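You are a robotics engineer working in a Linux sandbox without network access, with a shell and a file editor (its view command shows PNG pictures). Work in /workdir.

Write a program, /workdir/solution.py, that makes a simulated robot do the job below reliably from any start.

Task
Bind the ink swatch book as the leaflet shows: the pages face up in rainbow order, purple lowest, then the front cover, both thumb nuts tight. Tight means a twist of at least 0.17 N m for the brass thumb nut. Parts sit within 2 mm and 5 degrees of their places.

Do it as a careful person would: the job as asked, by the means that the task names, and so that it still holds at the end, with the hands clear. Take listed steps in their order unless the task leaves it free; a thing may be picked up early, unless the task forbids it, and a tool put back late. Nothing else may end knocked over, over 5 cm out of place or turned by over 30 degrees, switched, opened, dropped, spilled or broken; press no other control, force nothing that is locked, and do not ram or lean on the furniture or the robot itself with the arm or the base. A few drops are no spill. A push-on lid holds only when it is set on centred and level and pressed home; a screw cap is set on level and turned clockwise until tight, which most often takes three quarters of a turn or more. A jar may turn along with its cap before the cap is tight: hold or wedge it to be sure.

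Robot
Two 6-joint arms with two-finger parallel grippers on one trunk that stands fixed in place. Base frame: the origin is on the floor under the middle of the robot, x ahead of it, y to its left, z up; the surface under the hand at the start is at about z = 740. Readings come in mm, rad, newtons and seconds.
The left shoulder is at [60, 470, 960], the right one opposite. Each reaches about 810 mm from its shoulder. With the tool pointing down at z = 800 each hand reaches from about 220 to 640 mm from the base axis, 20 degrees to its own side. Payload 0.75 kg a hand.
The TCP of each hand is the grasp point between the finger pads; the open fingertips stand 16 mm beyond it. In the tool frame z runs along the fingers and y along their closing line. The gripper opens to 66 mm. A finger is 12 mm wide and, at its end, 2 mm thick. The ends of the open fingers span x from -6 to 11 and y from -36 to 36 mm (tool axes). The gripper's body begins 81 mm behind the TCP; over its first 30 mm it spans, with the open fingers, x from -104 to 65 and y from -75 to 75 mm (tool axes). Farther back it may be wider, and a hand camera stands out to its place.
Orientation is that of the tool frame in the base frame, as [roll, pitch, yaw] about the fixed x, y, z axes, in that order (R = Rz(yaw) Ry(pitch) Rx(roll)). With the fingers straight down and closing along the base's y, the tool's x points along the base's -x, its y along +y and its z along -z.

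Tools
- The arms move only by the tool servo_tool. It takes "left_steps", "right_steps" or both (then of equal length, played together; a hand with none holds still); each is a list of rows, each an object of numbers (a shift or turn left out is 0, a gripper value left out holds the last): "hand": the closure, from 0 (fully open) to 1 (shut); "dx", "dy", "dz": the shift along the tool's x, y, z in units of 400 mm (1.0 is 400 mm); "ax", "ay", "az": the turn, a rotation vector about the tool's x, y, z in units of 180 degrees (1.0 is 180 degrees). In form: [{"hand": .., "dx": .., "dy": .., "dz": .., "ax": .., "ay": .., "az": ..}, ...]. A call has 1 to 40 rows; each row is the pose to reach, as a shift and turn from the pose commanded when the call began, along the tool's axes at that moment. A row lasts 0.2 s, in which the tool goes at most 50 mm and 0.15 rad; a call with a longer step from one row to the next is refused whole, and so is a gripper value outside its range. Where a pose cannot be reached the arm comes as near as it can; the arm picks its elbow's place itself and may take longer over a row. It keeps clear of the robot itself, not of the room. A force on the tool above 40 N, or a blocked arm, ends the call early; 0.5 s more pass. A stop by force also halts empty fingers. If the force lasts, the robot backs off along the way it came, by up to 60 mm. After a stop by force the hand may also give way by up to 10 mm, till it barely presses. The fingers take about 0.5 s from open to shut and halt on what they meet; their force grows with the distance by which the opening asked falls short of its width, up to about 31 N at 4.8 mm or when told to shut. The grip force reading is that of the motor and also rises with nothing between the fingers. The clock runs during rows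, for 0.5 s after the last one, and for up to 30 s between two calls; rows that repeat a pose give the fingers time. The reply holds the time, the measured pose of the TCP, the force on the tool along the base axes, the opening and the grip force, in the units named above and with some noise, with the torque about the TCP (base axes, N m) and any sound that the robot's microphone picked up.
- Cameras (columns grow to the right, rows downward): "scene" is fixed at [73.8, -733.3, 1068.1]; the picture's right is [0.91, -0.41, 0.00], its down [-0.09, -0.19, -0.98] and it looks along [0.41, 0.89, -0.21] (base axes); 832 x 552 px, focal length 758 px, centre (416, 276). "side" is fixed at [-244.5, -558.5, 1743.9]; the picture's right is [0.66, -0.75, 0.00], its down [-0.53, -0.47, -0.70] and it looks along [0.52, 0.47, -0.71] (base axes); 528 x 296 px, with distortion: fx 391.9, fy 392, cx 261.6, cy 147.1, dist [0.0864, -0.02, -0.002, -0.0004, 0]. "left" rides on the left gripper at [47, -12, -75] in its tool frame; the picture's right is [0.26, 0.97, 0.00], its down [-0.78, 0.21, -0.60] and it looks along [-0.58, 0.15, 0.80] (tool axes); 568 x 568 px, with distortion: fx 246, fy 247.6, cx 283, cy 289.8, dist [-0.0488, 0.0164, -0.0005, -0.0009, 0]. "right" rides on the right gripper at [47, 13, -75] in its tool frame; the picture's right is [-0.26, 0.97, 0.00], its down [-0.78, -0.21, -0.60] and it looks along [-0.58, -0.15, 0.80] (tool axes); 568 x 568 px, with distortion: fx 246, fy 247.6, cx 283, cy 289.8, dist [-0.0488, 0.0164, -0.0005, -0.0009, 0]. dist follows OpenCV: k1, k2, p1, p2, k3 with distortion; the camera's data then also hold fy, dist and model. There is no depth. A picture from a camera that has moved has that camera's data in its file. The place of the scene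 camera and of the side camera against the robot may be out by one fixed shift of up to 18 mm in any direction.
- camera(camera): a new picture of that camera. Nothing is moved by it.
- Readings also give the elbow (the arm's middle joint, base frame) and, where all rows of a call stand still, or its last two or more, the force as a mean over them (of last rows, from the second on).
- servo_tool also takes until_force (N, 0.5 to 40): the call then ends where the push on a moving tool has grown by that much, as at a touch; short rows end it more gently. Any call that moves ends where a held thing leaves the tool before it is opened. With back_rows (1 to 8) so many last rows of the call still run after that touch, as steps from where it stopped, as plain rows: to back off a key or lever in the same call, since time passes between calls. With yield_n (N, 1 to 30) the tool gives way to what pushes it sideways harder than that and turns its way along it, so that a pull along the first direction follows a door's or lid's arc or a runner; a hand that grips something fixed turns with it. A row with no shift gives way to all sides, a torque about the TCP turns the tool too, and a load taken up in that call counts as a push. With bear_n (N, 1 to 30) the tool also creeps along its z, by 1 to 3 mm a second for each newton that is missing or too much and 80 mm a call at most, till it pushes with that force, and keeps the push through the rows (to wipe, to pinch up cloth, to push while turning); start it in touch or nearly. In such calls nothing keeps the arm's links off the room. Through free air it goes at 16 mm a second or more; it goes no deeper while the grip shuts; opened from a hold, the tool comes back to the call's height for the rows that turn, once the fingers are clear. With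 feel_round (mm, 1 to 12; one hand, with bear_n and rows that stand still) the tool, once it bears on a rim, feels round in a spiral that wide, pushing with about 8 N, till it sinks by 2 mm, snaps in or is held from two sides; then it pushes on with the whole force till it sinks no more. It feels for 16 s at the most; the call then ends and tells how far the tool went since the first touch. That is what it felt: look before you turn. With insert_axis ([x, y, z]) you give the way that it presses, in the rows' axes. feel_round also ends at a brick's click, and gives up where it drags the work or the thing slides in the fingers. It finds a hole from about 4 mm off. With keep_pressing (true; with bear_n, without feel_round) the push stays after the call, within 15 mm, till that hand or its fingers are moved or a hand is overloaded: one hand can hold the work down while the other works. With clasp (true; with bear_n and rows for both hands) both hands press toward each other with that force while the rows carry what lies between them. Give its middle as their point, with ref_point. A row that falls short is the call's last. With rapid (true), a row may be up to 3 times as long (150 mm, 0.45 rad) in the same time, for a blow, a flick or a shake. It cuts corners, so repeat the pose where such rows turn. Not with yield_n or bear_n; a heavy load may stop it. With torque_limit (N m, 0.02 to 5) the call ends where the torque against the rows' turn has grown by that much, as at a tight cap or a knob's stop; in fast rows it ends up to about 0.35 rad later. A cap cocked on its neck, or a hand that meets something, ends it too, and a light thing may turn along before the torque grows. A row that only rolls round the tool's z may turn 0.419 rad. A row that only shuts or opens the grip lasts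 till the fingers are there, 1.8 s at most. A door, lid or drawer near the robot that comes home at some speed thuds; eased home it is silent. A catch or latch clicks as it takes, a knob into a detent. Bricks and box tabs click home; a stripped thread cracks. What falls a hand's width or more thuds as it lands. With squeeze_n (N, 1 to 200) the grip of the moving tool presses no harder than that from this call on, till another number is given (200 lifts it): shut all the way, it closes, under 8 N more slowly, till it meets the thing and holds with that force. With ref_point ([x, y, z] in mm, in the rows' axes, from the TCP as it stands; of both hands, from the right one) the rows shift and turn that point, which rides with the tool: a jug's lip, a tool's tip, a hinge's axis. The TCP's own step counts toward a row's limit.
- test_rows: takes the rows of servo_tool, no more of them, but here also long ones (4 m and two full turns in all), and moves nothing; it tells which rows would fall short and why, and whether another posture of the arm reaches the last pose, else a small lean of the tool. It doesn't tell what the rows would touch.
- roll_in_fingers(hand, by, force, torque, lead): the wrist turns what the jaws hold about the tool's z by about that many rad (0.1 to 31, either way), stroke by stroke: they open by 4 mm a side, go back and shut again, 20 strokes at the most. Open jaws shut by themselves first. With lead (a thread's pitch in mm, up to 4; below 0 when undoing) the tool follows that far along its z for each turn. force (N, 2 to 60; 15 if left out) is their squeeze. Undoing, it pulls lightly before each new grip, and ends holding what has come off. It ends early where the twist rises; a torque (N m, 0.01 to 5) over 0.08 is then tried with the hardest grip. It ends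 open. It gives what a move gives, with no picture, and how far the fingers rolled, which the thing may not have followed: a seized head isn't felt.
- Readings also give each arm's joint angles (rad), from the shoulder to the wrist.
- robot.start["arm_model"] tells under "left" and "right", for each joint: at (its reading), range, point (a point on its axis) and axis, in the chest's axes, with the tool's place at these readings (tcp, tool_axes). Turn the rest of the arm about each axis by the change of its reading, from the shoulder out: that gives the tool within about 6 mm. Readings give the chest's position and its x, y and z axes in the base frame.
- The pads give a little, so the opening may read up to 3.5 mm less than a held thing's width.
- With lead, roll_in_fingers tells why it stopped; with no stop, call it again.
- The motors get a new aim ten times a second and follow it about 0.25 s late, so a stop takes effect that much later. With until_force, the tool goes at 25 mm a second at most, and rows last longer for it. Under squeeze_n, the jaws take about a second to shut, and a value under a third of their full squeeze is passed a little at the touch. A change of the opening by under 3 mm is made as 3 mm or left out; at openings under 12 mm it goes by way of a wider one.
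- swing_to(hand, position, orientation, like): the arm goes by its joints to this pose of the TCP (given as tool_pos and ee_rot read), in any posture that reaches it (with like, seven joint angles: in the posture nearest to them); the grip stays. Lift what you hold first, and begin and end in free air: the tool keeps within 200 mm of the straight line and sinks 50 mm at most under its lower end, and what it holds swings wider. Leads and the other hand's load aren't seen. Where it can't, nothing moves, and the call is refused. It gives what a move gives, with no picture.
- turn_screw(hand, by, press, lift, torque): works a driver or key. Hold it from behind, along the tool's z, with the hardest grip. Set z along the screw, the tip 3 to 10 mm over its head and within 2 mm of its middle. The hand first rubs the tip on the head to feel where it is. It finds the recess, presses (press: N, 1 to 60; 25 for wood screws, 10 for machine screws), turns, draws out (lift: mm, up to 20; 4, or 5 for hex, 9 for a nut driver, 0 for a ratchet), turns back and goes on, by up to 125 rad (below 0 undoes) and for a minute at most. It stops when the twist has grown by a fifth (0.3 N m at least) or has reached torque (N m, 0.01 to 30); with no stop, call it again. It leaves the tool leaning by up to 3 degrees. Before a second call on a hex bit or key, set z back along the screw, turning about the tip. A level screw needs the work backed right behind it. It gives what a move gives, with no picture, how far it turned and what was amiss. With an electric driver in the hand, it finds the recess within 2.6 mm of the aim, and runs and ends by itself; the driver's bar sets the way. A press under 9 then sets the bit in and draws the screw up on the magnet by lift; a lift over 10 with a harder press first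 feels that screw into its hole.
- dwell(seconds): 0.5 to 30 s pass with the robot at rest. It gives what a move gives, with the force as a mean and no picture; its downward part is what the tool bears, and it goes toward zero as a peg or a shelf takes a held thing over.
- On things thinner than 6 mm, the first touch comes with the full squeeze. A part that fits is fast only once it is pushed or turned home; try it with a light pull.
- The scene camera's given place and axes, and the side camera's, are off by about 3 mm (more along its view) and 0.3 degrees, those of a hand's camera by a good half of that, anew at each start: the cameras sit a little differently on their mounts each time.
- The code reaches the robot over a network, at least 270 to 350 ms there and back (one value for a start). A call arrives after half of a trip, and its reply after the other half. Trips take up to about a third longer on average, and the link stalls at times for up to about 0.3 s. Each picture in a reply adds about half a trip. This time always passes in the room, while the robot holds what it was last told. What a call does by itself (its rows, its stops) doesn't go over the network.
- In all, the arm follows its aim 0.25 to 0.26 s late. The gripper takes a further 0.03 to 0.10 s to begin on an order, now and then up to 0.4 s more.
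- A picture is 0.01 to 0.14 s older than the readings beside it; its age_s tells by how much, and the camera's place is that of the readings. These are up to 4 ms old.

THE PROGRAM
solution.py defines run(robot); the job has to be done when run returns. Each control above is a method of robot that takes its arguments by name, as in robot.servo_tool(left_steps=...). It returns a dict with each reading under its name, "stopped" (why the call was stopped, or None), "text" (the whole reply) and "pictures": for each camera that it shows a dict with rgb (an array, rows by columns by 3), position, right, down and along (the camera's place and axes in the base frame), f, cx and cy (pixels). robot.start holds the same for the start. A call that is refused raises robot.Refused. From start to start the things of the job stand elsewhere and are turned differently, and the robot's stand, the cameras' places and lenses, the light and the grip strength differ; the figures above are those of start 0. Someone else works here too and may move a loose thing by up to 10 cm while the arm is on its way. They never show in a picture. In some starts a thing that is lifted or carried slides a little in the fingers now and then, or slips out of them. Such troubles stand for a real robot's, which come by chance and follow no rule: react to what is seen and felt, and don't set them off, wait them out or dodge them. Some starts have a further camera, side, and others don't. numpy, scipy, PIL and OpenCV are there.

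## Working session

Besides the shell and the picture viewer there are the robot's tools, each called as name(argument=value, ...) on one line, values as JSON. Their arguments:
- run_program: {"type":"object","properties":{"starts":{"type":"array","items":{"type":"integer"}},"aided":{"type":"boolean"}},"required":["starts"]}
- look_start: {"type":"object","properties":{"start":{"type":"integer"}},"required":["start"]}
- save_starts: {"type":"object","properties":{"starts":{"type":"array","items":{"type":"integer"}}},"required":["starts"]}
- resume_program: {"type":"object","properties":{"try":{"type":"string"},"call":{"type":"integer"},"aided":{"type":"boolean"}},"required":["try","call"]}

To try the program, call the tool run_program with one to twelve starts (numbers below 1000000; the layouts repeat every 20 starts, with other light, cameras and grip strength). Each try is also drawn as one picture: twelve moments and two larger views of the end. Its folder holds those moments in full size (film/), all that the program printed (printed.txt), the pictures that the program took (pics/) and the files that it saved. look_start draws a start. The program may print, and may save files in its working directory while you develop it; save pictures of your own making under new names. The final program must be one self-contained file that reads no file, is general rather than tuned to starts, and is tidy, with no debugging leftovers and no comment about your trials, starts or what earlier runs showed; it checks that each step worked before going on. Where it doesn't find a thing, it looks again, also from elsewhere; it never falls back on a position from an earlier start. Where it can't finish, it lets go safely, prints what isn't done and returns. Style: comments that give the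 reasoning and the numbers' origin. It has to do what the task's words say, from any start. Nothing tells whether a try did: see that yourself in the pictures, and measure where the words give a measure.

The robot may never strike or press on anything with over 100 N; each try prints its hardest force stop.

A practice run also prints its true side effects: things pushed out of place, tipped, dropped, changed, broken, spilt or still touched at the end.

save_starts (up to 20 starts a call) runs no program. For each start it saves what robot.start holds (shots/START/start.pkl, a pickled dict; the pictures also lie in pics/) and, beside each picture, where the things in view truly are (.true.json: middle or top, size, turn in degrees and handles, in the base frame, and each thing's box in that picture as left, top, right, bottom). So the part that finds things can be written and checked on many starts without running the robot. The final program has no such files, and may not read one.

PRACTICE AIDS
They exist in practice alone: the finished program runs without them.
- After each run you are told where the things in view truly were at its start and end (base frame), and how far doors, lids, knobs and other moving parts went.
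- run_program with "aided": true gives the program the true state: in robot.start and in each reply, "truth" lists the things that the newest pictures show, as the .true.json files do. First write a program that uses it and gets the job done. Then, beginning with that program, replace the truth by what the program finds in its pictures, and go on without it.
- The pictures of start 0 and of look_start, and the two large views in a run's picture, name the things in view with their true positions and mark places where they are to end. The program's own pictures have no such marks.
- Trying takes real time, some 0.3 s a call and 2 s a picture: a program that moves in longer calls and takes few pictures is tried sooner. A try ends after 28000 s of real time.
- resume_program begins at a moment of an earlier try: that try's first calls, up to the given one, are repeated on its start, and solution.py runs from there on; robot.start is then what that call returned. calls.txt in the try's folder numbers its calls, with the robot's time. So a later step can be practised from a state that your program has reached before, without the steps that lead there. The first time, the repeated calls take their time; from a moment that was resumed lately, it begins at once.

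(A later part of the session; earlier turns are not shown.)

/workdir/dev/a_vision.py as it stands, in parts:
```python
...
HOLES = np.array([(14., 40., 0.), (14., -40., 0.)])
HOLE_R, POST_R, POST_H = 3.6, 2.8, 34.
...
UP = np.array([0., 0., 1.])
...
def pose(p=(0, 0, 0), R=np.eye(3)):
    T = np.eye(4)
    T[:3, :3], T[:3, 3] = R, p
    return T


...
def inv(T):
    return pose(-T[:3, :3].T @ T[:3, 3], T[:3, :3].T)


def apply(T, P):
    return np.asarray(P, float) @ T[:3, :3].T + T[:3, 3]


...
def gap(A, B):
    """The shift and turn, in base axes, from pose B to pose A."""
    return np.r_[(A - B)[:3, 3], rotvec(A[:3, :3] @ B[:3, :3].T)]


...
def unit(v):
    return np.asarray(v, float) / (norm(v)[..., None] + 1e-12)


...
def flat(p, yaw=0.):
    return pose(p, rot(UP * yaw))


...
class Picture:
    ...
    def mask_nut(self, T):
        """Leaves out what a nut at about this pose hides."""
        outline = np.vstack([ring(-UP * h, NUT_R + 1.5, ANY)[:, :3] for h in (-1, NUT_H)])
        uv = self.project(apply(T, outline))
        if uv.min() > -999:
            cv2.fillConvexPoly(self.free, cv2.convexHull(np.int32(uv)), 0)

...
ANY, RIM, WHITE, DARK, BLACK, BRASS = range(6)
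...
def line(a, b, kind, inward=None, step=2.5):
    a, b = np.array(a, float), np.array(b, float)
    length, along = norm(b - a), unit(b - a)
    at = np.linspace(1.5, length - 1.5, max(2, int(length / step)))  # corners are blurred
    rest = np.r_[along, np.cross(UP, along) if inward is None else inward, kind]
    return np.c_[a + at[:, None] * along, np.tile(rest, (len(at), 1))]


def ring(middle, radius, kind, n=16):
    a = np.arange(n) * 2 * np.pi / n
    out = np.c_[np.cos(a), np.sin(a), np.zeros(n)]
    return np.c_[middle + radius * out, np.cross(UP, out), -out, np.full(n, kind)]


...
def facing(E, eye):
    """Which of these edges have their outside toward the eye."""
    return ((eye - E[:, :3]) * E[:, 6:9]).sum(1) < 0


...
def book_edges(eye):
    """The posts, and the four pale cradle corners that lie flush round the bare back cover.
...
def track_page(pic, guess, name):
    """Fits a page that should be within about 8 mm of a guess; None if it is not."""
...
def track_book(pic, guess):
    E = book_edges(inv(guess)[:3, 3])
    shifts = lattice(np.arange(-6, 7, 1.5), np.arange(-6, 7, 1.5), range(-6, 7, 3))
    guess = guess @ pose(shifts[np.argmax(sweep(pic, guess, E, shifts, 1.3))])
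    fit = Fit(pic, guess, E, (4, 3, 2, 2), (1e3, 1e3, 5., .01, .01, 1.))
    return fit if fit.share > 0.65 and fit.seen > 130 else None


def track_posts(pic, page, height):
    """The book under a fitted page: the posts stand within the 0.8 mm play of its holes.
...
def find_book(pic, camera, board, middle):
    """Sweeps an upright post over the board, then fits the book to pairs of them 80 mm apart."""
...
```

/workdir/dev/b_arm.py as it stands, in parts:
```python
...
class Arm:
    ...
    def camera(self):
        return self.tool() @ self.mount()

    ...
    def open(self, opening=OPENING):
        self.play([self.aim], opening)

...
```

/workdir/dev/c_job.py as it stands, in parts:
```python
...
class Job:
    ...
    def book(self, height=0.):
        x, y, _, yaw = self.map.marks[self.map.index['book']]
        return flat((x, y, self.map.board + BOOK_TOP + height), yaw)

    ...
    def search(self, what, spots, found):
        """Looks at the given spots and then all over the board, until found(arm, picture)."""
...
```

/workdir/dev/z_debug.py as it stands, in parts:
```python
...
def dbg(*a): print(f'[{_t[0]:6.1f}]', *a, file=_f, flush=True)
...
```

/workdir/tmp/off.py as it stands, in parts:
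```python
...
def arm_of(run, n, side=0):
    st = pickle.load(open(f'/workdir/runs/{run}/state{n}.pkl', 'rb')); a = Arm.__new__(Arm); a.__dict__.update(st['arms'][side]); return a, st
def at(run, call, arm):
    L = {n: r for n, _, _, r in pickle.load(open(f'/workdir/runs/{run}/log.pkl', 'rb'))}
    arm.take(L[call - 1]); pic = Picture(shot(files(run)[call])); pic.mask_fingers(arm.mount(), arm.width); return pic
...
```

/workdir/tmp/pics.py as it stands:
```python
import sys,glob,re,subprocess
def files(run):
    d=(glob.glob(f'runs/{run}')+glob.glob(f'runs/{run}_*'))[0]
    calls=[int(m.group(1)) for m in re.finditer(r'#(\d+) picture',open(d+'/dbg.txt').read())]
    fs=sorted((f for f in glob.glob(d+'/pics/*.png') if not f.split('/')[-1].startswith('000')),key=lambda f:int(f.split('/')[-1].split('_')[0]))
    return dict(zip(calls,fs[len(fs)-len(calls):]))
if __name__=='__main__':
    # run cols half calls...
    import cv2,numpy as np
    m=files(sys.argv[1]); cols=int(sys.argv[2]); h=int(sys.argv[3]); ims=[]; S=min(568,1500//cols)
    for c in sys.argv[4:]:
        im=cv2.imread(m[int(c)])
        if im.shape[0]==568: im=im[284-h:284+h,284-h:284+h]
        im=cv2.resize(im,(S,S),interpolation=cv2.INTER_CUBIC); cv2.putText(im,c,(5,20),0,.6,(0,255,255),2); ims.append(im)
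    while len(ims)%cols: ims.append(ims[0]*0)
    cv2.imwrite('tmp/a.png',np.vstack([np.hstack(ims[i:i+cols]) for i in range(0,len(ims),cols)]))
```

```bash
cd /workdir; cat dev/c_job.py
```

```text
# ------------------------------------------------------------------------------------- the grips
DOWN = pose(R=np.diag([1., -1., -1.]))
NUT_WAIST = -UP * NUT_GRIP_H / 2                       # the middle of the knurl
NUT_SEAT = np.array([2.8, 0., TIP[2] - NUT_GRIP_H / 2])  # its place in the tool: amid the pads
NUT_OPENING = 44.
BODY = lattice((45, 65), range(-75, 76, 15), [-81])  # the corner of the gripper that a lean lowers


def page_grip(side, along, lean, slant):
    """The tool's pose in a page's frame, pinching its long edges; the rest is narrower than the page.

    The grip's place along the page, its lean about the closing line and a slight slant across the
    page all bring the wrist nearer to the shoulder. The finger ends reach 1.5 mm under the page.
    """
    R = rot((0, slant, 0)) @ rot(UP * side * np.pi / 2) @ DOWN[:3, :3] @ rot((0, -lean, 0))
    depth = THICK + 1.5 + 16 * abs(slant) - TIP_HALF * np.sin(abs(lean))
    return pose((0, along, -depth), R) @ pose(-TIP)


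# At a slant of 9 degrees the lower finger comes down to the board.
CHOICES = lattice((1, -1), range(-52, 53, 4), range(-12, 37, 3), (0, -5, 5, -9, 9)) * (1, 1, DEG, DEG)
GRIPS = np.array([page_grip(*choice) for choice in CHOICES])
AWKWARD = ((CHOICES[:, 1:] / (45, 28 * DEG, 7 * DEG)) ** 2).sum(1)
OUTLINE = box(-32, HALF_X, -HALF_Y, HALF_Y, ANY, 6)[:, :3]  # of a page with its tab
# A page may be laid on a rest askew and off its middle, as long as the rest bears its centre.
ON_REST = [(flat(rot(UP * turn) @ (0, shift, 0), turn), 0.8 + abs(turn) + abs(shift) / 40)
           for turn, shift in lattice(np.array([0, -20, 20]) * DEG, (0, -12, 12))]


def nut_grip(arm, top, turn=0., lean=0.):
    """The tool's pose round a nut, leaning by at least lean, or as far as a well bent arm needs."""
    waist = top + NUT_WAIST
    T = flat(waist, arm.heading(waist) - turn) @ DOWN @ pose(R=rot((0, -lean, 0))) @ pose(-NUT_SEAT)
    return arm.leaned(T, waist, T[:3, 1], spare=11.)


def lean_of(T):
    return np.pi - tilt_of(T)


def footprint(T, width, opening):
    """Points under the fingers' ends on their way from an opening to a width, for any tool poses."""
    side = np.linspace(width / 2 + 2, opening / 2 + 4, 3)
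    return apply_all(T, lattice((-8, 0, 8), np.r_[side, -side], [0]) + TIP)


# --------------------------------------------------------------------------------------- the job
CLEAR = 100.  # TCP over the board while travelling: posts 49, fingers and nut 22, the arm's sag 16
SQUEEZE, HARDEST = 12., 200.  # the first holds a page firmly; a harder pinch levers it out of level
TWIST = 0.33  # the 0.17 N m asked, 0.04 of friction in the reading, and four times its noise
SEARCH = [(0, 0), (-40, 130), (-40, -130), (-90, 0), (50, 0), (0, 250), (0, -250), (50, 130), (50, -130),
          (-130, 190), (-130, -190), (-160, 60), (-160, -60)]
RETRIES = [(0, 0), (1.3, 0), (-1.3, 0), (0, 1.3), (0, -1.3), (0, 0)]  # aims round the posts


class Job:
    def __init__(self, robot):
        self.arms = [Arm(robot, side) for side in ('left', 'right')]
        self.map = Map(self.arms)
        self.rests = {}        # by name, the mark where each page was found: its rest
        self.stack = []        # names of the pages on the posts
        self.nuts = []         # where loose nuts were seen
        self.fastened = []     # the holes with a tight nut on them
        self.lost = {}         # by name, the spot under the hand when a part slipped out
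        self.out = set(self.arms)  # arms that are not parked
        self.briefed = set()   # arms that have seen the book from close by
        self.load = None       # (arm, name, its pose in the tool, where it came from)
        for arm in self.arms:
            self.enter(arm, arm.first)

    # What is known
    def middle(self):
        if 'book' in self.map.index:
            return self.book()[:3, 3]
        places = ([self.map.marks[i][:3] for i in self.rests.values()]
                  or [arm.first.given[:3, 3] for arm in self.arms])
        return np.r_[(np.min(places, 0) + np.max(places, 0))[:2] / 2, self.map.board + BOOK_TOP]

    def book(self, height=0.):
        x, y, _, yaw = self.map.marks[self.map.index['book']]
        return flat((x, y, self.map.board + BOOK_TOP + height), yaw)

    def top(self):
        """Name and pose of the stack's top page, if there is one."""
        return self.stack and (self.stack[-1], self.book(THICK * len(self.stack)))

    def pages(self):
        return {name: self.map.place(name) for name in ORDER if name in self.map.index}

    def ground(self, points, lifted):
        """How high the board, or what lies on it, comes at these points, once a part is lifted."""
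        boxes = [(self.book(THICK * len(self.stack)), 31, 70)]
        boxes += [(pose(self.post(hole)), 8, 8) for hole in HOLES]
        boxes += [(raised(self.map.mark(i), -THICK), 10, 30) for i in self.rests.values()]
        boxes += [(pose(nut), NUT_R, NUT_R) for nut in self.nuts]
        for name, T in self.pages().items():
            if name != lifted:
                boxes += [(T, HALF_X, HALF_Y)] + [(T @ pose((-28, y, 0)), 4, 9) for y in [TAB[name]] if y]
        height = np.full(points.shape[:-1], self.map.board)
        for T, *half in boxes:
            over = (np.abs(apply(inv(T), points)[..., :2]) < np.add(half, 1.5)).all(-1)
            height[over] = np.maximum(height[over], T[2, 3])
        return height

    def nearest_arm(self, point):
        return min(self.arms, key=lambda arm: norm(arm.shoulder() - point))

    # Looking
    def enter(self, arm, pic, expected=None, book=False):
        """Puts the parts at rest in a picture on the map, and returns their names."""
        camera = arm.camera()
        for hole in self.fastened:
            pic.mask_nut(inv(camera) @ pose(self.seat(hole)))
        fits = find_pages(pic, camera, self.map.board)
        fits.pop(self.load and self.load[1], None)
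        if expected and expected[0] not in fits:
            fits[expected[0]] = track_page(pic, inv(camera) @ expected[1], expected[0])
        if book and self.stack:
            top = fits.get(self.stack[-1])
            fits['book'] = top and track_posts(pic, top, THICK * len(self.stack))
        elif book:
            fits['book'] = ('book' in self.map.index and track_book(pic, inv(camera) @ self.book())
                            or find_book(pic, camera, self.map.board, self.middle()[:2]))
        fits = {name: fit for name, fit in fits.items() if fit}
        if book == 'anew' and 'book' in fits:
            for name in fits:
                self.map.forget(name)
        self.map.add(arm, fits)
        for name in fits:
            if name == 'book' or name in self.stack:
                self.map.fix_height(name, BOOK_TOP + THICK * ['book', *self.stack].index(name))
                continue
            rest = self.map.mark(self.rests.setdefault(name, self.map.index[name]))
            if norm(gap(rest, self.map.place(name)) * (1, 1, 1, 100, 100, 100)) < 25:
                self.rests[name] = self.map.index[name]  # the latest look is the best
                self.map.fix_height(name, PAGE_TOP)
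        return set(fits)

    def view(self, arm, point, distance=120., turn=0.):
        T = flat(point, arm.heading(point) - turn) @ DOWN @ pose((0, 0, -distance))
        self.travel(arm, arm.leaned(T, point, spare=5.))
        return arm.picture()

    def search(self, what, spots, found):
        """Looks at the given spots and then all over the board, until found(arm, picture)."""
        for turn in (0., 0.9):
            for k in range(-len(spots), len(SEARCH)):
                spot = spots[k] if k < 0 else self.middle() + (*SEARCH[k], 0)
                arm = self.nearest_arm(spot)
                if found(arm, self.view(arm, spot, turn=turn * arm.sense)):
                    return
        raise Trouble(f'{what} is nowhere to be seen')

    def study_book(self, arm):
        """Two close looks from different sides."""
        good = 0
        for turn in (0., 0.8, -0.8, 0.4):
            pic = self.view(arm, self.book()[:3, 3], 85., turn * arm.sense)
            good += 'book' in self.enter(arm, pic, self.top(), book=True)
            if good == 2:
                self.briefed.add(arm)
                return
        self.seek_book()
        raise Trouble('the book is not where it was')

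    def seek_book(self):
        self.search('the book', [], lambda arm, pic: 'book' in self.enter(arm, pic, book=True))

    # Moving
    def travel(self, arm, T):
        """Goes to a pose by way of the clear height, once the other arm is out of the way."""
        for other in self.out - {arm}:
            self.park(other)
        self.out.add(arm)
        level = self.map.board + CLEAR

        def above(T):
            T = raised(T, max(level - T[2, 3], 0))
            return arm.joints(arm.leaned(T, T[:3, 3]))
        arm.move(arm.ascent(level - 25) + [above(arm.tool()), above(T)] + [arm.joints(T)] * 2)

    def park(self, arm):
        """In front of its own shoulder, well over anything on the table."""
        spot = arm.shoulder() * (1, 0.85, 1) + (280, 0, 0)
        high = raised(arm.tool(), max(self.map.board + 170 - arm.tool()[2, 3], 0))
        arm.move(arm.ascent(self.map.board + 75) + [arm.joints(arm.leaned(high, high[:3, 3])),
                                                  arm.joints(flat(spot, arm.heading(spot)) @ DOWN)])
        self.out.discard(arm)

    def come_down(self, arm, T, opening, lifted, tolerance):
        """Approaches a pose next to the work, then sinks the last 5 mm, or as far as there is room."""
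        floor = self.ground(footprint(T, arm.width, opening), lifted).max()
        T = raised(T, max(floor - lowest_tip(T, arm.width), 0))
        arm.approach(raised(T, 5), tolerance)
        arm.lower(arm.tool()[2, 3] - T[2, 3])

    # Handling any part
    def grasp(self, arm, name, part, T, width, squeeze):
        """Shuts the fingers at T on a part lying at the pose part, and lifts it."""
        self.come_down(arm, T, width, name, 1.)
        arm.shut(squeeze)
        self.map.forget(name)
        if abs(arm.width - width) > 3.5:
            raise Trouble(f'the grip on the {name} part reads {arm.width} mm')
        self.load = (arm, name, inv(T) @ part, part)
        arm.move(arm.ascent(T[2, 3] + 45))
        self.check_load()

    def check_load(self):
        """Measures how the part sits in the fingers now; returns its pose in the base frame."""
        arm, name, held, source = self.load
        pic = arm.picture()
        if arm.width < 15:
            raise Trouble(f'the {name} part has slipped out')
        fit = track_held(pic, arm.mount(), held, name)
        if not fit:
            raise Trouble(f'the {name} part cannot be made out in the fingers')
        held = arm.mount() @ fit.T
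        self.load = (arm, name, held, source)
        if name == 'nut':
            pic.mask_nut(fit.T)
        self.enter(arm, pic, name == 'nut' and self.top())
        return arm.tool() @ held

    def carrying(self, part):
        """The tool pose that puts the held part at this pose, tipped a little if reach needs it."""
        arm, _, held, _ = self.load
        return arm.leaned(part @ inv(held), part[:3, 3])

    def slide_on(self, height, holes, place):
        """Lowers the held part until the post tips are 4 mm up its holes.

        place() is the pose over the post tips; it is asked anew because each look refines the map.
        A hole catches its post from about 2 mm off. After a miss the aim is shifted by turns.
        """
        arm = self.load[0]
        self.travel(arm, self.carrying(raised(place(), height + 35)))
        for aside in RETRIES:
            aim = pose((*aside, height))
            arm.approach(self.carrying(raised(aim @ place(), 13)))
            self.check_load()
            arm.approach(self.carrying(raised(aim @ place(), 2.5)), 0.55, apply(self.load[2], holes))
            tips = place()[2, 3]
            arm.lower(apply(arm.tool() @ self.load[2], holes)[:, 2].max() - tips + 7)
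            if apply(self.check_load(), holes)[:, 2].max() < tips - 3.5:
                return
        raise Trouble(f'the {self.load[1]} part does not go on')

    def put_down(self, part):
        """Lays the held part at a pose, or lets it go just above where it would not get there level."""
        arm = self.load[0]
        T = self.carrying(raised(part, 1))
        self.travel(arm, raised(T, 45))
        arm.approach(raised(T, 20))
        self.come_down(arm, T, OPENING, None, 2.)
        self.release()

    def release(self, opening=OPENING):
        arm, self.load = self.load[0], None
        arm.open(opening)

    def recover(self):
        """After a failed step: a part still in the fingers goes back where it came from."""
        if self.load:
            arm, name, held, source = self.load
            arm.rest(2.)  # empty fingers have shut by then
            if arm.width < 15:
                self.lost[name] = [(arm.tool() @ held)[:3, 3] * (1, 1, 0) + self.map.board * UP]
            else:
                try:
                    self.put_down(source)
                except Trouble as trouble:
                    print('Could not lay the part back:', trouble)
        self.load = None
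        self.briefed.clear()
        for arm in self.out:
            arm.open()

    def persist(self, step, *args):
        """Repeats a step, which starts from whatever it sees, until it reports its goal reached."""
        for _ in range(8):
            try:
                if step(*args):
                    return
            except Trouble as trouble:
                print('Trying again:', trouble)
                self.recover()
        raise Trouble('it failed again and again')

    # The pages
    def grip_costs(self, name, page):
        """By arm and grip, how awkward it is to take a page from a pose or lay it there."""
        T = page @ GRIPS
        blocked = self.ground(footprint(T, 2 * HALF_X, OPENING), name).max(1) - (page[2, 3] - THICK)
        # Where the finger ends cannot pass under the page, they have to stand square on the ground.
        cost = 3 * np.clip(blocked - 1.5, 0, 3) + (blocked > -4) * 10 * (CHOICES[:, 2] ** 2 + abs(CHOICES[:, 3]))
        body = apply_all(T, BODY)
        cost[(body[..., 2] - self.ground(body, name)).min(1) < 8] = np.inf
        if TAB[name] is not None:
            cost[np.abs(CHOICES[:, 1] - TAB[name]) < 20] = np.inf
        return np.array([cost + arm.effort(T) for arm in self.arms])

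    def plan(self, name, page):
        """Arm, grip and, if the posts are too far for a handy grip, a rest to hand the page over on."""
        take = AWKWARD + self.grip_costs(name, page)
        thread = 2 * np.array([arm.effort(self.book(POST_H + THICK) @ GRIPS) for arm in self.arms])
        cost, stop = take + thread, None
        for (offset, toll), rest in product(ON_REST, map(self.map.mark, self.rests.values())):
            there = rest @ offset
            free = self.ground(apply(there, OUTLINE), name).max() < there[2, 3] - 1.5
            if free and take.min() / 2 + toll < cost.min():  # a mere hand-over needs less care: half
                lay = self.grip_costs(name, there)
                via = (take + lay) / 2 + toll + (AWKWARD + lay + thread).min()
                if via.min() < cost.min():
                    cost, stop = via, there
        if cost.min() == np.inf:
            raise Trouble(f'the {name} page is out of reach')
        a, g = np.unravel_index(cost.argmin(), cost.shape)
        return self.arms[a], GRIPS[g], stop

    def bind(self, name):
        """Brings a page one stage nearer to the stack; True once it is seen lying there."""
        seat = (name, self.book(THICK * (len(self.stack) + 1)))
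        if name not in self.map.index:
            spots = self.lost.pop(name, []) + [T[:3, 3] for n, T in self.map.latest.items() if n == name]
            self.search(f'the {name} page', spots, lambda arm, pic: name in self.enter(arm, pic))
        page = self.map.place(name)
        # The holes have 0.8 mm of play; a page that is 2.5 mm off is not on the posts.
        if norm(apply(page, HOLES) - apply(seat[1], HOLES)).max() < 2.5:
            self.stack.append(name)
            self.map.fix_height(name, BOOK_TOP + THICK * len(self.stack))
            return True
        arm, grip, stop = self.plan(name, page)
        if stop is None and arm not in self.briefed:
            self.study_book(arm)
            page = self.map.place(name)
        self.travel(arm, arm.leaned(raised(page @ grip, 45), page[:3, 3]))
        arm.approach(arm.leaned(raised(page @ grip, 22), page[:3, 3]))
        if name not in self.enter(arm, arm.picture(), (name, page)):
            self.map.forget(name)
            return False
        page, planned = self.map.place(name), page
        if norm(apply(page, HOLES) - apply(planned, HOLES)).max() > 12:
            return False
        self.grasp(arm, name, page, arm.leaned(page @ grip, page[:3, 3]), 2 * HALF_X, SQUEEZE)
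        if stop is not None:
            self.put_down(stop)
            seat = (name, stop)
        else:
            self.slide_on(THICK, HOLES - UP * THICK, lambda: self.book(POST_H))
            # The finger ends would land on the stack before the page does: it drops the last bit.
            room = min(lowest_tip(arm.tool(), arm.width), (arm.tool() @ self.load[2])[2, 3] - THICK)
            arm.lower(room - (seat[1][2, 3] - THICK) - 1.2)
            self.release()
        arm.move(arm.ascent(arm.tool()[2, 3] + 45))
        self.enter(arm, arm.picture(), seat)
        return False

    # The nuts
    def post(self, hole, height=POST_H):
        return apply(self.book(height), hole)

    def seat(self, hole):
        """Where a nut's top is when it is screwed home; it starts 6.5 mm higher."""
        return self.post(hole, THICK * len(ORDER) + NUT_H)

    def nut_on(self, arm, pic, hole):
        """Where the top of the nut on this post is seen, or None."""
        fit = track_nut(pic, inv(arm.camera()) @ pose(self.seat(hole) + 3.5 * UP), 3., 4.)
        return fit and (arm.camera() @ fit.T)[:3, 3]

    def spot_nuts(self, arm, pic):
        self.enter(arm, pic)
        found = [(arm.camera() @ fit.T)[:3, 3] for fit in find_nuts(pic, arm.camera(), self.map.board)]
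        # The leaflet, with its drawings of nuts, stands just behind the board's far edge.
        self.nuts = [nut for nut in found if nut[2] < self.map.board + NUT_H + 8
                     and nut[0] < self.book()[0, 3] + 140]
        return self.nuts

    def fetch_nut(self, arm, hole):
        tip = self.post(hole)
        self.search('a loose nut', self.lost.pop('nut', []) + self.nuts[:1], self.spot_nuts)
        nut = min(self.nuts, key=lambda nut: norm(nut - tip))
        self.nuts = [other for other in self.nuts if other is not nut]
        lean = lean_of(nut_grip(arm, tip + NUT_H * UP))
        turn = min(np.array([0, 1, -1, 2, -2, 3, -3]) * 0.45, key=lambda turn: self.ground(
            footprint(nut_grip(arm, nut, turn, lean), 2 * NUT_R, NUT_OPENING), None).max())
        self.travel(arm, raised(nut_grip(arm, nut, turn, lean), 50))
        arm.open(NUT_OPENING)
        arm.approach(raised(nut_grip(arm, nut, turn, lean), 24))
        pic = arm.picture()
        self.enter(arm, pic)
        fit = track_nut(pic, inv(arm.camera()) @ pose(nut))
        if not fit:
            self.nuts = [nut]
            raise Trouble('the nut is no longer where it was')
        nut = (arm.camera() @ fit.T)[:3, 3]
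        self.grasp(arm, 'nut', flat(nut, arm.heading(nut) - turn), nut_grip(arm, nut, turn, lean),
                   2 * NUT_R, HARDEST)
        self.slide_on(NUT_H, [-UP * NUT_H], lambda: flat(self.post(hole), arm.heading(tip)))
        self.release(NUT_OPENING)

    def stroke(self, arm, top):
        """The tool poses of one clockwise stroke round a post, slow enough to stop in time.

        Where the tool has to lean to get there, it swings round the post's axis for as far as
        the lean has to grow by 3.5 degrees at most, which the pads give way to.
        """
        lean = lean_of(nut_grip(arm, top))
        half = min(np.arccos(lean / (lean + 3.5 * DEG)), 52 * DEG)
        return [nut_grip(arm, top, turn) for turn in np.arange(-half, half, 0.05)]

    def tighten(self, arm, path):
        """Turns on in small steps, reading the twist at rest after each; True once it is enough."""
        twists = [0.]
        for q in path:
            arm.move([q] * 3)
            twists.append(arm.moment[2])
            if np.mean(twists[-2:]) > TWIST:
                return True
        return False

    def screw(self, arm, hole):
        """Turns the nut down, 1 mm a turn, in strokes; True once it has taken the full twist."""
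        axis = self.seat(hole) + 2 * UP  # the fingers keep 7 mm clear of the cover
        arm.open(NUT_OPENING)
        home, turned = False, 0.
        while turned < 10 * 2 * np.pi:  # 6.5 turns are due
            poses = self.stroke(arm, axis)
            path = np.array([arm.joints(T) for T in poses])
            arm.approach(poses[0], 1., onward=path[6] - path[0])
            turned += 0.05 * len(path)
            top = self.nut_on(arm, arm.picture(), hole)
            if top is None:
                raise Trouble('the nut is not to be seen on its post')
            axis[:2] += 0.6 * (top - axis)[:2]
            if norm((apply(arm.tool(), NUT_SEAT) - top)[:2]) > 2:
                continue
            arm.shut(HARDEST if home else SQUEEZE)
            if abs(arm.width - 2 * NUT_R) > 3.5:
                raise Trouble('the fingers have missed the nut')
            path = path[1:] + arm.aim - path[0]
            tight = home and self.tighten(arm, path)
            stopped = home or arm.play(path, torque_limit=0.15)
            arm.open(NUT_OPENING)
            if tight:
                return True
            home = stopped and top[2] < self.seat(hole)[2] + 1.5
        return False

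    def fasten(self, hole):
        """Sets a nut on a post unless one is there, and screws it home; True once it is tight."""
        arm = self.nearest_arm(self.post(hole))
        self.travel(arm, raised(nut_grip(arm, self.post(hole)), 60))
        arm.approach(raised(nut_grip(arm, self.post(hole)), 42))
        pic = arm.picture()
        if self.nut_on(arm, pic, hole) is None:
            # The board is loose and creeps while a nut is turned: older looks no longer count.
            if 'book' not in self.enter(arm, pic, self.top(), book='anew'):
                self.study_book(arm)
            self.fetch_nut(arm, hole)
            return False
        tight = self.screw(arm, hole)
        arm.move(arm.ascent(self.seat(hole)[2] + 40))
        top = self.nut_on(arm, arm.picture(), hole)
        if tight and top is not None and top[2] < self.seat(hole)[2] + 1.5:
            self.fastened.append(hole)
            return True
        return False


def run(robot):
    job = Job(robot)
    left = [f'the {name} page' for name in ORDER[:-1]] + ['the cover', 'one nut', 'the other nut']
    try:
        job.seek_book()
        for step, what in [(job.bind, name) for name in ORDER] + [(job.fasten, hole) for hole in HOLES]:
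            job.persist(step, what)
            print('Done:', left.pop(0))
    except (Trouble, robot.Refused) as trouble:
        print(f'Giving up on {left[0]}: {trouble}. Not done:', ', '.join(left))
        job.recover()
    for arm in job.arms:
        job.park(arm)
```

```bash
cd /workdir; cat dev/z_debug.py; cat build.sh; cat tmp/off.py; cat dev/x2.py; cat tmp/t_v.py; ls tmp
```

```text
# ---- development logging (not part of the final program)
import pickle, time, traceback, sys
np.set_printoptions(precision=2, suppress=True, linewidth=200)
LOG = []; _f = open('dbg.txt', 'w'); _t = [0.]; _job = []
def dbg(*a): print(f'[{_t[0]:6.1f}]', *a, file=_f, flush=True)
def six(T): return f'{T[:3,3]} yaw {np.degrees(yaw_of(T)):.1f} tilt {np.degrees(rotvec(T @ pose(R=rot(-UP*yaw_of(T)))))[:2]}'
class Spy:
    def __init__(s, robot): s.r = robot; s.start = robot.start; s.Refused = robot.Refused; s.n = 0
    def __getattr__(s, name):
        def call(**k):
            s.n += 1
            try: r = getattr(s.r, name)(**k)
            except Exception as e: dbg('REFUSED', name, e); raise
            _t[0] = r.get('time_s', _t[0]); LOG.append((s.n, name, k, {a: b for a, b in r.items() if a != 'pictures'}))
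            extra = [l for l in r['text'].split('\n') if l and not l.startswith(('left', 'right', 'chest', 'time_s', 'picture'))]
            if name == 'camera': dbg(f'   #{s.n} picture', k['camera'])
            elif r.get('stopped') or extra: dbg(f'   #{s.n}', name, extra)
            return r
        return call
def wrap(cls, name, before=None, after=None):
    f = getattr(cls, name)
    def g(self, *a, **k):
        if before: before(self, *a, **k)
        r = f(self, *a, **k)
        if after: after(self, r, *a, **k)
        return r
    setattr(cls, name, g)
def F(arm): r = LOG[-1][3]; return f"#{LOG[-1][0]} F {r.get(arm.side+'_ft_force')} M {r.get(arm.side+'_moment')} w {arm.width} g {r.get(arm.side+'_grip_force')}"
_n = [0]
wrap(Arm, 'approach', lambda s, *a, **k: _n.__setitem__(0, len(LOG)),
     lambda s, r, T, *a, **k: dbg('  approach', s.side, T[:3,3], 'x', len(LOG)-_n[0], 'miss', gap(s.tool(), T)*[1,1,1,57,57,57], 'lag', s.lag*1e3, F(s)))
wrap(Arm, 'lower', lambda s, *a, **k: setattr(s, '_T', s.tool()), lambda s, r, d, **k: dbg(f'  lower {d:.1f} went', gap(s.tool(), s._T)*[1,1,1,57,57,57], F(s)))
wrap(Arm, 'shut', lambda s, *a, **k: setattr(s, '_T', s.tool()), lambda s, r, *a: dbg('  shut went', gap(s.tool(), s._T)*[1,1,1,57,57,57], F(s)))
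wrap(Arm, 'open', lambda s, *a, **k: setattr(s, '_T', s.tool()), lambda s, r, *a: dbg('  open went', gap(s.tool(), s._T)*[1,1,1,57,57,57], F(s)))
wrap(Arm, 'play', None, lambda s, r, *a, **k: ('torque_limit' in k or sys._getframe(3).f_code.co_name == 'tighten') and dbg('  stroke', r and r[:20], s.tool()[:3,3], 'q-aim', (s.q-s.aim)*1e3, F(s)))
def _added(s, r, arm, fits):
    dbg('    saw', ' '.join(f"{n}({f.share:.2f},{gap(s.latest[n], s.mark(s.index[n]))[:3].round(1)})" for n, f in fits.items()), '| marks', len(s.marks))
wrap(Map, 'add', None, _added)
wrap(Job, 'check_load', lambda s: setattr(s, '_H', s.load[2]), lambda s, r: dbg('  held', six(r), 'slip', gap(inv(s._H) @ s.load[2], np.eye(4))*[1,1,1,57,57,57]))
wrap(Job, 'bind', lambda s, n: dbg('BIND', n, n in s.map.index and six(s.map.place(n)), 'book', six(s.book())))
wrap(Job, 'fasten', lambda s, h: dbg('FASTEN', h, s.post(h)))
wrap(Job, 'nut_on', None, lambda s, r, arm, pic, hole: dbg('  nut_on', r is not None and (r - s.seat(hole), 'in tool', apply(inv(arm.tool()), r + NUT_WAIST) - NUT_SEAT)))
wrap(Job, 'spot_nuts', None, lambda s, r, *a: dbg('  nuts', r))
wrap(Job, 'recover', lambda s: dbg('RECOVER', traceback.format_exc().strip().split('\n')[-1]))
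wrap(Job, 'plan', None, lambda s, r, *a: dbg('  plan', r[0].side, CHOICES[np.abs(GRIPS-r[1]).sum((1,2)).argmin()]*[1,1,57.3,57.3], 'relay', r[2] is not None and six(r[2])))
wrap(Job, '__init__', None, lambda s, r, *a: _job.append(s))
from types import SimpleNamespace as NS
def checkpoint(j):
    ix = j.arms.index
    st = dict(arms=[{k: v for k, v in a.__dict__.items() if k not in ('robot', 'first')} for a in j.arms],
              map={**{k: v for k, v in j.map.__dict__.items() if k != 'arms'},
                   'sightings': [(ix(a), q, {n: (i, NS(T=f.T, cov=f.cov)) for n, (i, f) in e.items()}) for a, q, e in j.map.sightings]},
              job={k: ({ix(a) for a in v} if k in ('out', 'briefed') else v) for k, v in j.__dict__.items() if k not in ('arms', 'map', 'load')})
    n = LOG[-1][0] if LOG else 0
    pickle.dump(st, open(f'state{n}.pkl', 'wb')); dbg('CHECKPOINT', n)
def restore(robot, run, n):
    st = pickle.load(open(f'/workdir/runs/{run}/state{n}.pkl', 'rb')); j = Job.__new__(Job); j.arms = []; robot.n = n
    for d in st['arms']:
        a = Arm.__new__(Arm); a.__dict__.update(d, robot=robot); j.arms.append(a)
    j.map = Map.__new__(Map); j.map.__dict__.update(st['map'], arms=j.arms)
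    j.map.sightings = [(j.arms[a], q, e) for a, q, e in j.map.sightings]
    j.__dict__.update({k: ({j.arms[a] for a in v} if k in ('out', 'briefed') else v) for k, v in st['job'].items()}, load=None)
    _job.append(j); return j
wrap(Job, 'bind', lambda s, n: n in s.map.index and checkpoint(s))
wrap(Job, 'fasten', lambda s, h: checkpoint(s))
_run = run
def run(robot):
    t0 = time.time()
    try: _run(Spy(robot))
    except Exception: dbg(traceback.format_exc()); raise
    finally:
        j = _job[0]
        for a in j.arms: dbg(a.side, np.degrees(a.error[:6]), a.error[6:9], np.degrees(a.error[9:]))
        dbg('rests', {n: j.map.marks[i][:3].round(1).tolist() for n, i in j.rests.items()})
        dbg('real', time.time()-t0, 'calls', len(LOG))
        pickle.dump(LOG, open('log.pkl', 'wb'))
        for a in j.arms: a.robot = None; a.first = None
#!/bin/bash
cd /workdir
cat dev/a_vision.py dev/b_arm.py dev/c_job.py > tmp/clean.py
if [ "$1" = final ]; then cp tmp/clean.py solution.py; else cat tmp/clean.py dev/z_debug.py $1 > solution.py; fi
python3 -m py_compile solution.py && wc -l solution.py
"""offline helpers: load pictures and state of a run"""
import sys, json, pickle, glob, cv2, numpy as np
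sys.path.insert(0, '/workdir/tmp')
exec(open('/workdir/dev/a_vision.py').read() + open('/workdir/dev/b_arm.py').read() + open('/workdir/dev/c_job.py').read())
from pics import files
np.set_printoptions(precision=2, suppress=True, linewidth=200)
def shot(f):
    d = json.load(open(f[:-4] + '.json')); d['rgb'] = cv2.imread(f)[..., ::-1]; return d
def arm_of(run, n, side=0):
    st = pickle.load(open(f'/workdir/runs/{run}/state{n}.pkl', 'rb')); a = Arm.__new__(Arm); a.__dict__.update(st['arms'][side]); return a, st
def at(run, call, arm):
    L = {n: r for n, _, _, r in pickle.load(open(f'/workdir/runs/{run}/log.pkl', 'rb'))}
    arm.take(L[call - 1]); pic = Picture(shot(files(run)[call])); pic.mask_fingers(arm.mount(), arm.width); return pic
def draw(pic, items, scale=2):
    im = cv2.resize(np.uint8(pic.img[..., ::-1] * (0.6 + 0.4 * pic.free[..., None])), None, fx=scale, fy=scale, interpolation=cv2.INTER_CUBIC)
    for T, E, m in items:
        uv = (pic.project(apply(T, E[:, :3])) + .5) * scale - .5
        for i, p in enumerate(uv): cv2.circle(im, tuple(np.int32(np.round(p))), 1, (0, 255, 0) if m is None or m[i] else (0, 0, 255), -1)
    return im
def _run(robot):
    job = Job(robot); arm = job.arms[0]
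    job.park(job.arms[1]); job.out = {arm}
    def st(tag, q0): dbg(tag, 'dq', (arm.q - q0) * 1e3, 'tip', apply(arm.tool(), TIP) - apply(arm.chain(q0 + arm.error[:6])[0], TIP) - arm.error[6:9], 'aim-q', (arm.aim - arm.q) * 1e3, F(arm))
    def dw(q0, secs):
        for s in secs:
            arm.take(robot.dwell(seconds=s)); st(f'  dwell {s}', q0)
    for spot in ((434, 175, 880), (510, 85, 860)):
        T = flat(spot, arm.heading(np.array(spot))) @ DOWN
        T = arm.leaned(T, T[:3, 3])
        arm.move([arm.joints(raised(T, 40))]); arm.approach(T, 0.7)
        q0 = arm.q.copy(); dbg('q', q0); dw(q0, (.5, .5, 1, 2, 4, 8))
        for rel in (0.010, 0.02):
            arm.approach(T); q0 = arm.q.copy()
            q = arm.joints(T); tool, lines = arm.chain(q)
            back = np.linalg.solve(jacobian(lines, tool[:3, 3]), np.r_[BACK_OFF * UP, 0, 0, 0])
            kick = PLAY * np.sign(back + 0.003)
            r = 0.35 * kick; r[1] = -rel
            arm.move([arm.aim + r]); st(f'relax {rel}', q0); dw(q0, (1, 2, 4))
            base = arm.aim.copy()
            for k in range(3):
                arm.shut(12); st('  shut', q0)
                arm.move([base + np.eye(6)[5] * 0.7]); st('  roll', q0)
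                arm.open(40); st('  open', q0)
                arm.move([base - np.eye(6)[5] * 0.7]); st('  back', q0)
        # joint by joint: slow ramps out and back to see the dead band
        arm.approach(T); arm.take(robot.dwell(seconds=3)); q0 = arm.q.copy(); base = arm.aim.copy()
        for j in (0, 3, 4):
            for d in (.02, .03, .026, .022, .018, .014, .010, .005, 0, -.01, -.02, 0):
                arm.move([base + np.eye(6)[j] * d]); dbg(f'joint {j} cmd {d*1e3:.0f} q {(arm.q - q0)[j]*1e3:.1f}', F(arm))
import sys,time,pickle,glob; sys.path.insert(0,'dev')
from geo import load
exec(open('dev/a_vision.py').read())
np.set_printoptions(precision=2,suppress=True,linewidth=200)
LAY=dict(purple=(0,-190),blue=(88,190),green=(-88,-190),yellow=(-88,190),orange=(88,-190),red=(0,190),cover=(92,0))
RL=axes(*np.array([[0.2559,-0.7757,-0.5769],[0.9667,0.2053,0.1527],[0,-0.5968,0.8024]]).T)
M=pose((47.44,-12.65,-77.07),RL)
sv=pickle.load(open('tmp/survey1.pkl','rb'))
for k,(c,T) in enumerate(sv):
    p=Picture(c); t0=time.time(); p.mask_fingers(M,66); t1=time.time(); C=pose((420,135,0))@inv(T)
    pg=find_pages(p,C,750); t2=time.time()
    b=find_book(p,C,750,(430,120)); t3=time.time(); ns=find_nuts(p,C,750); t4=time.time()
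    print(k,C[:3,3].round(0),list(pg),np.diff([t0,t1,t2,t3,t4]))
    if b: print('    book',gap(C@b.T,pose((420,135,765)))*[1,1,1,57,57,57],round(b.share,2),b.seen)
    if k in(0,4,10): cv2.imwrite(f'tmp/m{k}.png',(p.img[...,::-1]*p.free[...,None]+(1-p.free[...,None])*(p.img[...,::-1]+[0,0,90])).clip(0,255).astype(np.uint8))
a.png
aims.py
an3.py
an5.py
an6.py
b.png
c.png
c.py
clean.py
cols.pkl
cols2.pkl
crop.py
d.py
dev_before_ctx3
dev_ctx4
f_left-1.png
f_left1.png
f_right-1.png
f_right1.png
fing.py
fing2.py
k1.py
loc.pkl
loc2.pkl
m0.png
m10.png
m4.png
mont.py
off.py
pics.py
pp.py
reach.py
sheet_left.png
sheet_right.png
sheet_scene.png
summ.py
survey1.pkl
t1.py
t2.py
t3.py
t4.py
t5.py
t_det.py
t_f.py
t_map.py
t_plan.py
t_v.py
tight.py
```

```bash
cd /workdir; cat > tmp/t6.py <<'EOF'
exec(open('/workdir/tmp/off.py').read())
import re
mode=sys.argv[1]
if mode=='new':
    POST_R=3.0; CH=0.7
    _c=contrast
    def contrast(o,i,kind):
        c=_c(o,i,kind); s=i-o
        return np.where(kind==BRASS,s[...,1]-s[...,2],c)
    def post_edges(eye, foot, hole):
        side = np.cross(UP, unit((eye - hole) * (1, 1, 0)))
        top = ring(hole + UP * (POST_H - CH), POST_R, BRASS, 24)
        return np.vstack([top[~facing(top, eye)]] + [
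            line(hole + s * POST_R * side + UP * foot, hole + s * POST_R * side + UP * POST_H, BRASS, -s * side, 1.) for s in (-1, 1)])
for r in (1,2,3,4,5,7,18,19):
    run=f'011_start{r}'; L=open(f'runs/{run}/dbg.txt').read().split('\n')
    idx=[i for i,l in enumerate(L) if 'saw' in l and 'book(' in l][:3]
    ns=sorted(int(f.split('state')[1][:-4]) for f in glob.glob(f'runs/{run}/state*.pkl'))
    for i in idx:
        c=int(re.search(r'#(\d+)',L[i-1]).group(1)); side=L[i-1].split()[-1]
        n=[k for k in ns if k>c+10][0]
        a,st=arm_of(run,n,int(side=='right')); pic=at(run,c,a)
        m=st['map']['marks'][st['map']['index']['book']]
        G=inv(a.camera())@flat(m[:3],m[3])
        f=track_book(pic,G); f2=find_book(pic,a.camera(),750,m[:2])
        out=[]
        for ff in (f,f2):
            out.append(ff and (round(ff.share,2),ff.seen,gap(a.camera()@ff.T,flat(m[:3],m[3]))[:3]))
        if f:
            E=book_edges(inv(G)[:3,3]); 
            if len(E)==len(f.matched): out.append(round(f.matched[E[:,9]==BRASS].mean(),2))
        print(run,c,out)
    idx=[i for i,l in enumerate(L) if 'nut_on False' in l][:2]
    for k,i in enumerate(idx):
        c=int(re.search(r'#(\d+)',L[i-1]).group(1)); side=L[i-1].split()[-1]
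        n=max(k for k in ns if k<c)
        a,st=arm_of(run,n,int(side=='right')); pic=at(run,c,a); h=21
        m=st['map']['marks'][st['map']['index']['book']]
        G=inv(a.camera())@flat(m[:3]+UP*h,m[3])
        if k: pic.mask_nut(G@pose((14,40,14)))
        page=track_page(pic,G,'cover')
        if not page: print(run,c,'no page'); continue
        f=track_posts(pic,page,h)
        print('   ',run,c,'%.2f %.2f'%(page.share,f.share),f.seen,'posts-page',(inv(page.T)@f.T)[:3,3]+UP*h,'vs mark',apply(a.camera()@f.T,HOLES[k]+UP*34)-apply(flat(m[:3],m[3]),HOLES[k]+UP*34))
EOF
(python3 tmp/t6.py old > tmp/t6old.txt 2>&1 &) ; python3 tmp/t6.py new > tmp/t6new.txt 2>&1; sleep 3; cat tmp/t6old.txt; echo; cat tmp/t6new.txt
```

```text
011_start1 4 [(np.float64(0.82), np.int64(229), array([-0.08,  0.22, -0.09])), (np.float64(0.78), np.int64(229), array([-0.05,  0.23, -0.12])), np.float64(0.75)]
011_start1 7 [(np.float64(0.73), np.int64(215), array([0.13, 0.06, 0.21])), (np.float64(0.73), np.int64(214), array([0.15, 0.07, 0.22])), np.float64(0.69)]
011_start1 10 [(np.float64(0.77), np.int64(196), array([ 0.09, -0.09, -0.2 ])), (np.float64(0.78), np.int64(196), array([ 0.09, -0.11, -0.22])), np.float64(0.66)]
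    011_start1 213 0.81 0.50 20 posts-page [-0.12 -0.28 -0.  ] vs mark [ 0.58  0.72 -0.83]
    011_start1 412 0.93 0.60 20 posts-page [-0.19 -0.61  0.  ] vs mark [-1.43  0.94 -0.66]
011_start2 4 [(np.float64(0.76), np.int64(225), array([-0.25,  0.32,  0.09])), (np.float64(0.77), np.int64(226), array([-0.27,  0.33,  0.09])), np.float64(0.63)]
011_start2 7 [(np.float64(0.71), np.int64(214), array([ 0.08, -0.06,  0.18])), (np.float64(0.72), np.int64(215), array([ 0.04, -0.05,  0.16])), np.float64(0.66)]
011_start2 10 [(np.float64(0.76), np.int64(198), array([ 0.1 , -0.12, -0.18])), None, np.float64(0.56)]
    011_start2 317 0.90 0.50 20 posts-page [-0.33  0.32 -0.  ] vs mark [ 0.7   1.   -0.32]
    011_start2 569 0.85 0.43 21 posts-page [-0.39 -0.24 -0.  ] vs mark [-1.13  1.44 -0.83]
011_start3 4 [(np.float64(0.82), np.int64(233), array([-0.  , -0.06,  0.2 ])), (np.float64(0.81), np.int64(233), array([-0.01, -0.06,  0.21])), np.float64(0.71)]
011_start3 7 [(np.float64(0.83), np.int64(224), array([-0.07, -0.21,  0.16])), (np.float64(0.84), np.int64(223), array([-0.07, -0.22,  0.17])), np.float64(0.77)]
011_start3 10 [(np.float64(0.75), np.int64(204), array([ 0.09,  0.24, -0.25])), (np.float64(0.74), np.int64(203), array([ 0.08,  0.23, -0.24])), np.float64(0.65)]
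    011_start3 247 0.87 0.50 20 posts-page [-0.56  0.18 -0.  ] vs mark [-0.44  0.53 -0.24]
    011_start3 479 0.87 0.60 20 posts-page [-0.24  0.05 -0.  ] vs mark [-0.38  1.06 -0.88]
011_start4 4 [(np.float64(0.83), np.int64(232), array([-0.32,  0.4 ,  0.4 ])), (np.float64(0.81), np.int64(232), array([-0.28,  0.44,  0.37])), np.float64(0.76)]
011_start4 16 [(np.float64(0.84), np.int64(199), array([ 0.26, -0.12,  0.24])), (np.float64(0.84), np.int64(198), array([ 0.26, -0.12,  0.23])), np.float64(0.81)]
011_start4 19 [(np.float64(0.77), np.int64(172), array([-0.2 , -0.08, -0.42])), (np.float64(0.68), np.int64(177), array([-0.93, -0.14, -0.51])), np.float64(0.47)]
    011_start4 224 0.82 0.65 20 posts-page [-0.35 -0.2  -0.  ] vs mark [ 0.06  0.94 -0.16]
    011_start4 418 0.85 0.48 21 posts-page [-0.18  0.04 -0.  ] vs mark [-0.95  1.49 -0.9 ]
011_start5 4 [(np.float64(0.77), np.int64(228), array([0.16, 0.5 , 0.19])), (np.float64(0.78), np.int64(228), array([0.18, 0.51, 0.15])), np.float64(0.69)]
011_start5 7 [(np.float64(0.76), np.int64(219), array([-0.01, -0.07,  0.2 ])), (np.float64(0.75), np.int64(220), array([-0.01, -0.08,  0.2 ])), np.float64(0.75)]
011_start5 10 [(np.float64(0.73), np.int64(213), array([-0.07, -0.27, -0.28])), (np.float64(0.7), np.int64(211), array([ 0.23, -0.03, -0.15])), np.float64(0.58)]
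    011_start5 227 0.88 0.65 20 posts-page [0.09 0.3  0.  ] vs mark [ 0.58  1.63 -0.67]
    011_start5 426 0.90 0.70 20 posts-page [0.32 0.26 0.  ] vs mark [-0.6   1.9  -0.69]
011_start7 4 [(np.float64(0.72), np.int64(230), array([-0.02,  0.01, -0.03])), (np.float64(0.73), np.int64(231), array([-0.02,  0.  , -0.03])), np.float64(0.58)]
011_start7 30 [(np.float64(0.69), np.int64(214), array([0.06, 0.01, 0.08])), (np.float64(0.7), np.int64(214), array([ 0.05,  0.07, -0.  ])), np.float64(0.61)]
011_start7 33 [(np.float64(0.71), np.int64(190), array([ 0.05,  0.01, -0.19])), (np.float64(0.7), np.int64(191), array([ 0.22,  0.11, -0.24])), np.float64(0.52)]
    011_start7 421 0.83 0.80 20 posts-page [-0.31 -0.51 -0.  ] vs mark [0.85 0.96 0.73]
    011_start7 651 0.84 0.90 20 posts-page [0.22 0.2  0.  ] vs mark [0.85 2.23 0.26]
011_start18 4 [(np.float64(0.76), np.int64(229), array([-0.12,  0.01,  0.46])), (np.float64(0.75), np.int64(229), array([-0.14,  0.02,  0.45])), np.float64(0.65)]
011_start18 16 [(np.float64(0.77), np.int64(213), array([-0.09, -0.21,  0.07])), (np.float64(0.78), np.int64(213), array([-0.09, -0.21,  0.07])), np.float64(0.74)]
011_start18 19 [(np.float64(0.74), np.int64(189), array([ 0.19,  0.31, -0.27])), (np.float64(0.74), np.int64(190), array([ 0.16,  0.3 , -0.27])), np.float64(0.68)]
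    011_start18 250 0.75 0.40 20 posts-page [-0.26 -0.11 -0.  ] vs mark [-0.37  0.93 -0.23]
    011_start18 519 0.82 0.60 20 posts-page [ 0.28 -0.14  0.  ] vs mark [-1.26  1.58 -0.55]
011_start19 4 [(np.float64(0.74), np.int64(230), array([ 0.12, -0.  , -0.02])), (np.float64(0.73), np.int64(230), array([ 0.13, -0.01, -0.02])), np.float64(0.58)]
011_start19 8 [(np.float64(0.87), np.int64(200), array([ 0.23, -0.07, -0.36])), (np.float64(0.87), np.int64(200), array([ 0.24, -0.07, -0.37])), np.float64(0.97)]
011_start19 11 [(np.float64(0.86), np.int64(166), array([-0.16,  0.03,  0.3 ])), (np.float64(0.86), np.int64(166), array([-0.16,  0.03,  0.3 ])), np.float64(0.46)]
    011_start19 227 0.89 0.52 21 posts-page [-0.03  0.22 -0.  ] vs mark [ 0.61  0.78 -0.76]
    011_start19 477 0.89 0.60 20 posts-page [ 0.17 -0.85 -0.  ] vs mark [-0.92  0.43 -0.18]

011_start1 4 [None, None]
011_start1 7 [None, None]
011_start1 10 [None, None]
    011_start1 213 0.81 1.00 31 posts-page [-0.27 -0.26 -0.  ] vs mark [ 0.42  0.74 -0.82]
    011_start1 412 0.93 1.00 31 posts-page [ 0.32 -0.33  0.  ] vs mark [-0.85  1.24 -0.66]
011_start2 4 [None, (np.float64(0.65), np.int64(282), array([-0.16,  0.43,  0.08]))]
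011_start2 7 [None, None]
011_start2 10 [None, None]
    011_start2 317 0.90 1.00 31 posts-page [-0.6   0.37 -0.  ] vs mark [ 0.39  1.07 -0.31]
    011_start2 569 0.85 1.00 30 posts-page [ 0.07 -0.05 -0.  ] vs mark [-0.61  1.65 -0.83]
011_start3 4 [(np.float64(0.67), np.int64(288), array([-0.01, -0.07,  0.33])), (np.float64(0.66), np.int64(288), array([-0.  , -0.06,  0.32])), np.float64(0.49)]
011_start3 7 [None, (np.float64(0.66), np.int64(279), array([-0.15, -0.08,  0.23]))]
011_start3 10 [None, None]
    011_start3 247 0.87 1.00 31 posts-page [-0.75  0.28 -0.  ] vs mark [-0.66  0.64 -0.23]
    011_start3 479 0.87 1.00 30 posts-page [-0.73 -0.19 -0.  ] vs mark [-0.92  0.8  -0.87]
011_start4 4 [(np.float64(0.67), np.int64(289), array([-0.3 ,  0.59,  0.36])), (np.float64(0.68), np.int64(289), array([-0.28,  0.6 ,  0.34])), np.float64(0.51)]
011_start4 16 [None, None]
011_start4 19 [None, None]
    011_start4 224 0.82 1.00 30 posts-page [-0.55 -0.31 -0.  ] vs mark [-0.16  0.84 -0.15]
    011_start4 418 0.85 1.00 30 posts-page [-0.26 -0.24 -0.  ] vs mark [-1.06  1.2  -0.9 ]
011_start5 4 [(np.float64(0.65), np.int64(285), array([0.3 , 0.58, 0.07])), (np.float64(0.67), np.int64(285), array([0.3 , 0.58, 0.08])), np.float64(0.5)]
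011_start5 7 [None, None]
011_start5 10 [None, None]
    011_start5 227 0.88 1.00 31 posts-page [-0.37 -0.28 -0.  ] vs mark [ 0.09  1.06 -0.64]
    011_start5 426 0.90 1.00 31 posts-page [-0.12 -0.3   0.  ] vs mark [-1.1   1.31 -0.69]
011_start7 4 [None, None]
011_start7 30 [None, None]
011_start7 33 [None, None]
    011_start7 421 0.83 0.97 31 posts-page [-0.67 -0.58 -0.  ] vs mark [0.44 0.9  0.76]
    011_start7 651 0.84 1.00 31 posts-page [-0.32 -0.06 -0.  ] vs mark [0.24 1.96 0.26]
011_start18 4 [(np.float64(0.68), np.int64(286), array([-0.27,  0.23,  0.41])), (np.float64(0.66), np.int64(286), array([-0.29,  0.23,  0.41])), np.float64(0.51)]
011_start18 16 [None, None]
011_start18 19 [None, None]
    011_start18 250 0.75 1.00 31 posts-page [-0.34 -0.27 -0.  ] vs mark [-0.45  0.77 -0.23]
    011_start18 519 0.82 1.00 30 posts-page [ 0.13 -0.35  0.  ] vs mark [-1.43  1.36 -0.55]
011_start19 4 [None, None]
011_start19 8 [None, None]
011_start19 11 [(np.float64(0.73), np.int64(205), array([-0.19, -0.03,  0.34])), (np.float64(0.73), np.int64(206), array([-0.19, -0.02,  0.35])), np.float64(0.34)]
    011_start19 227 0.89 1.00 30 posts-page [-0.69 -0.17 -0.  ] vs mark [-0.11  0.4  -0.73]
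    011_start19 477 0.89 0.90 30 posts-page [-0.24 -1.23 -0.  ] vs mark [-1.39  0.02 -0.17]
```

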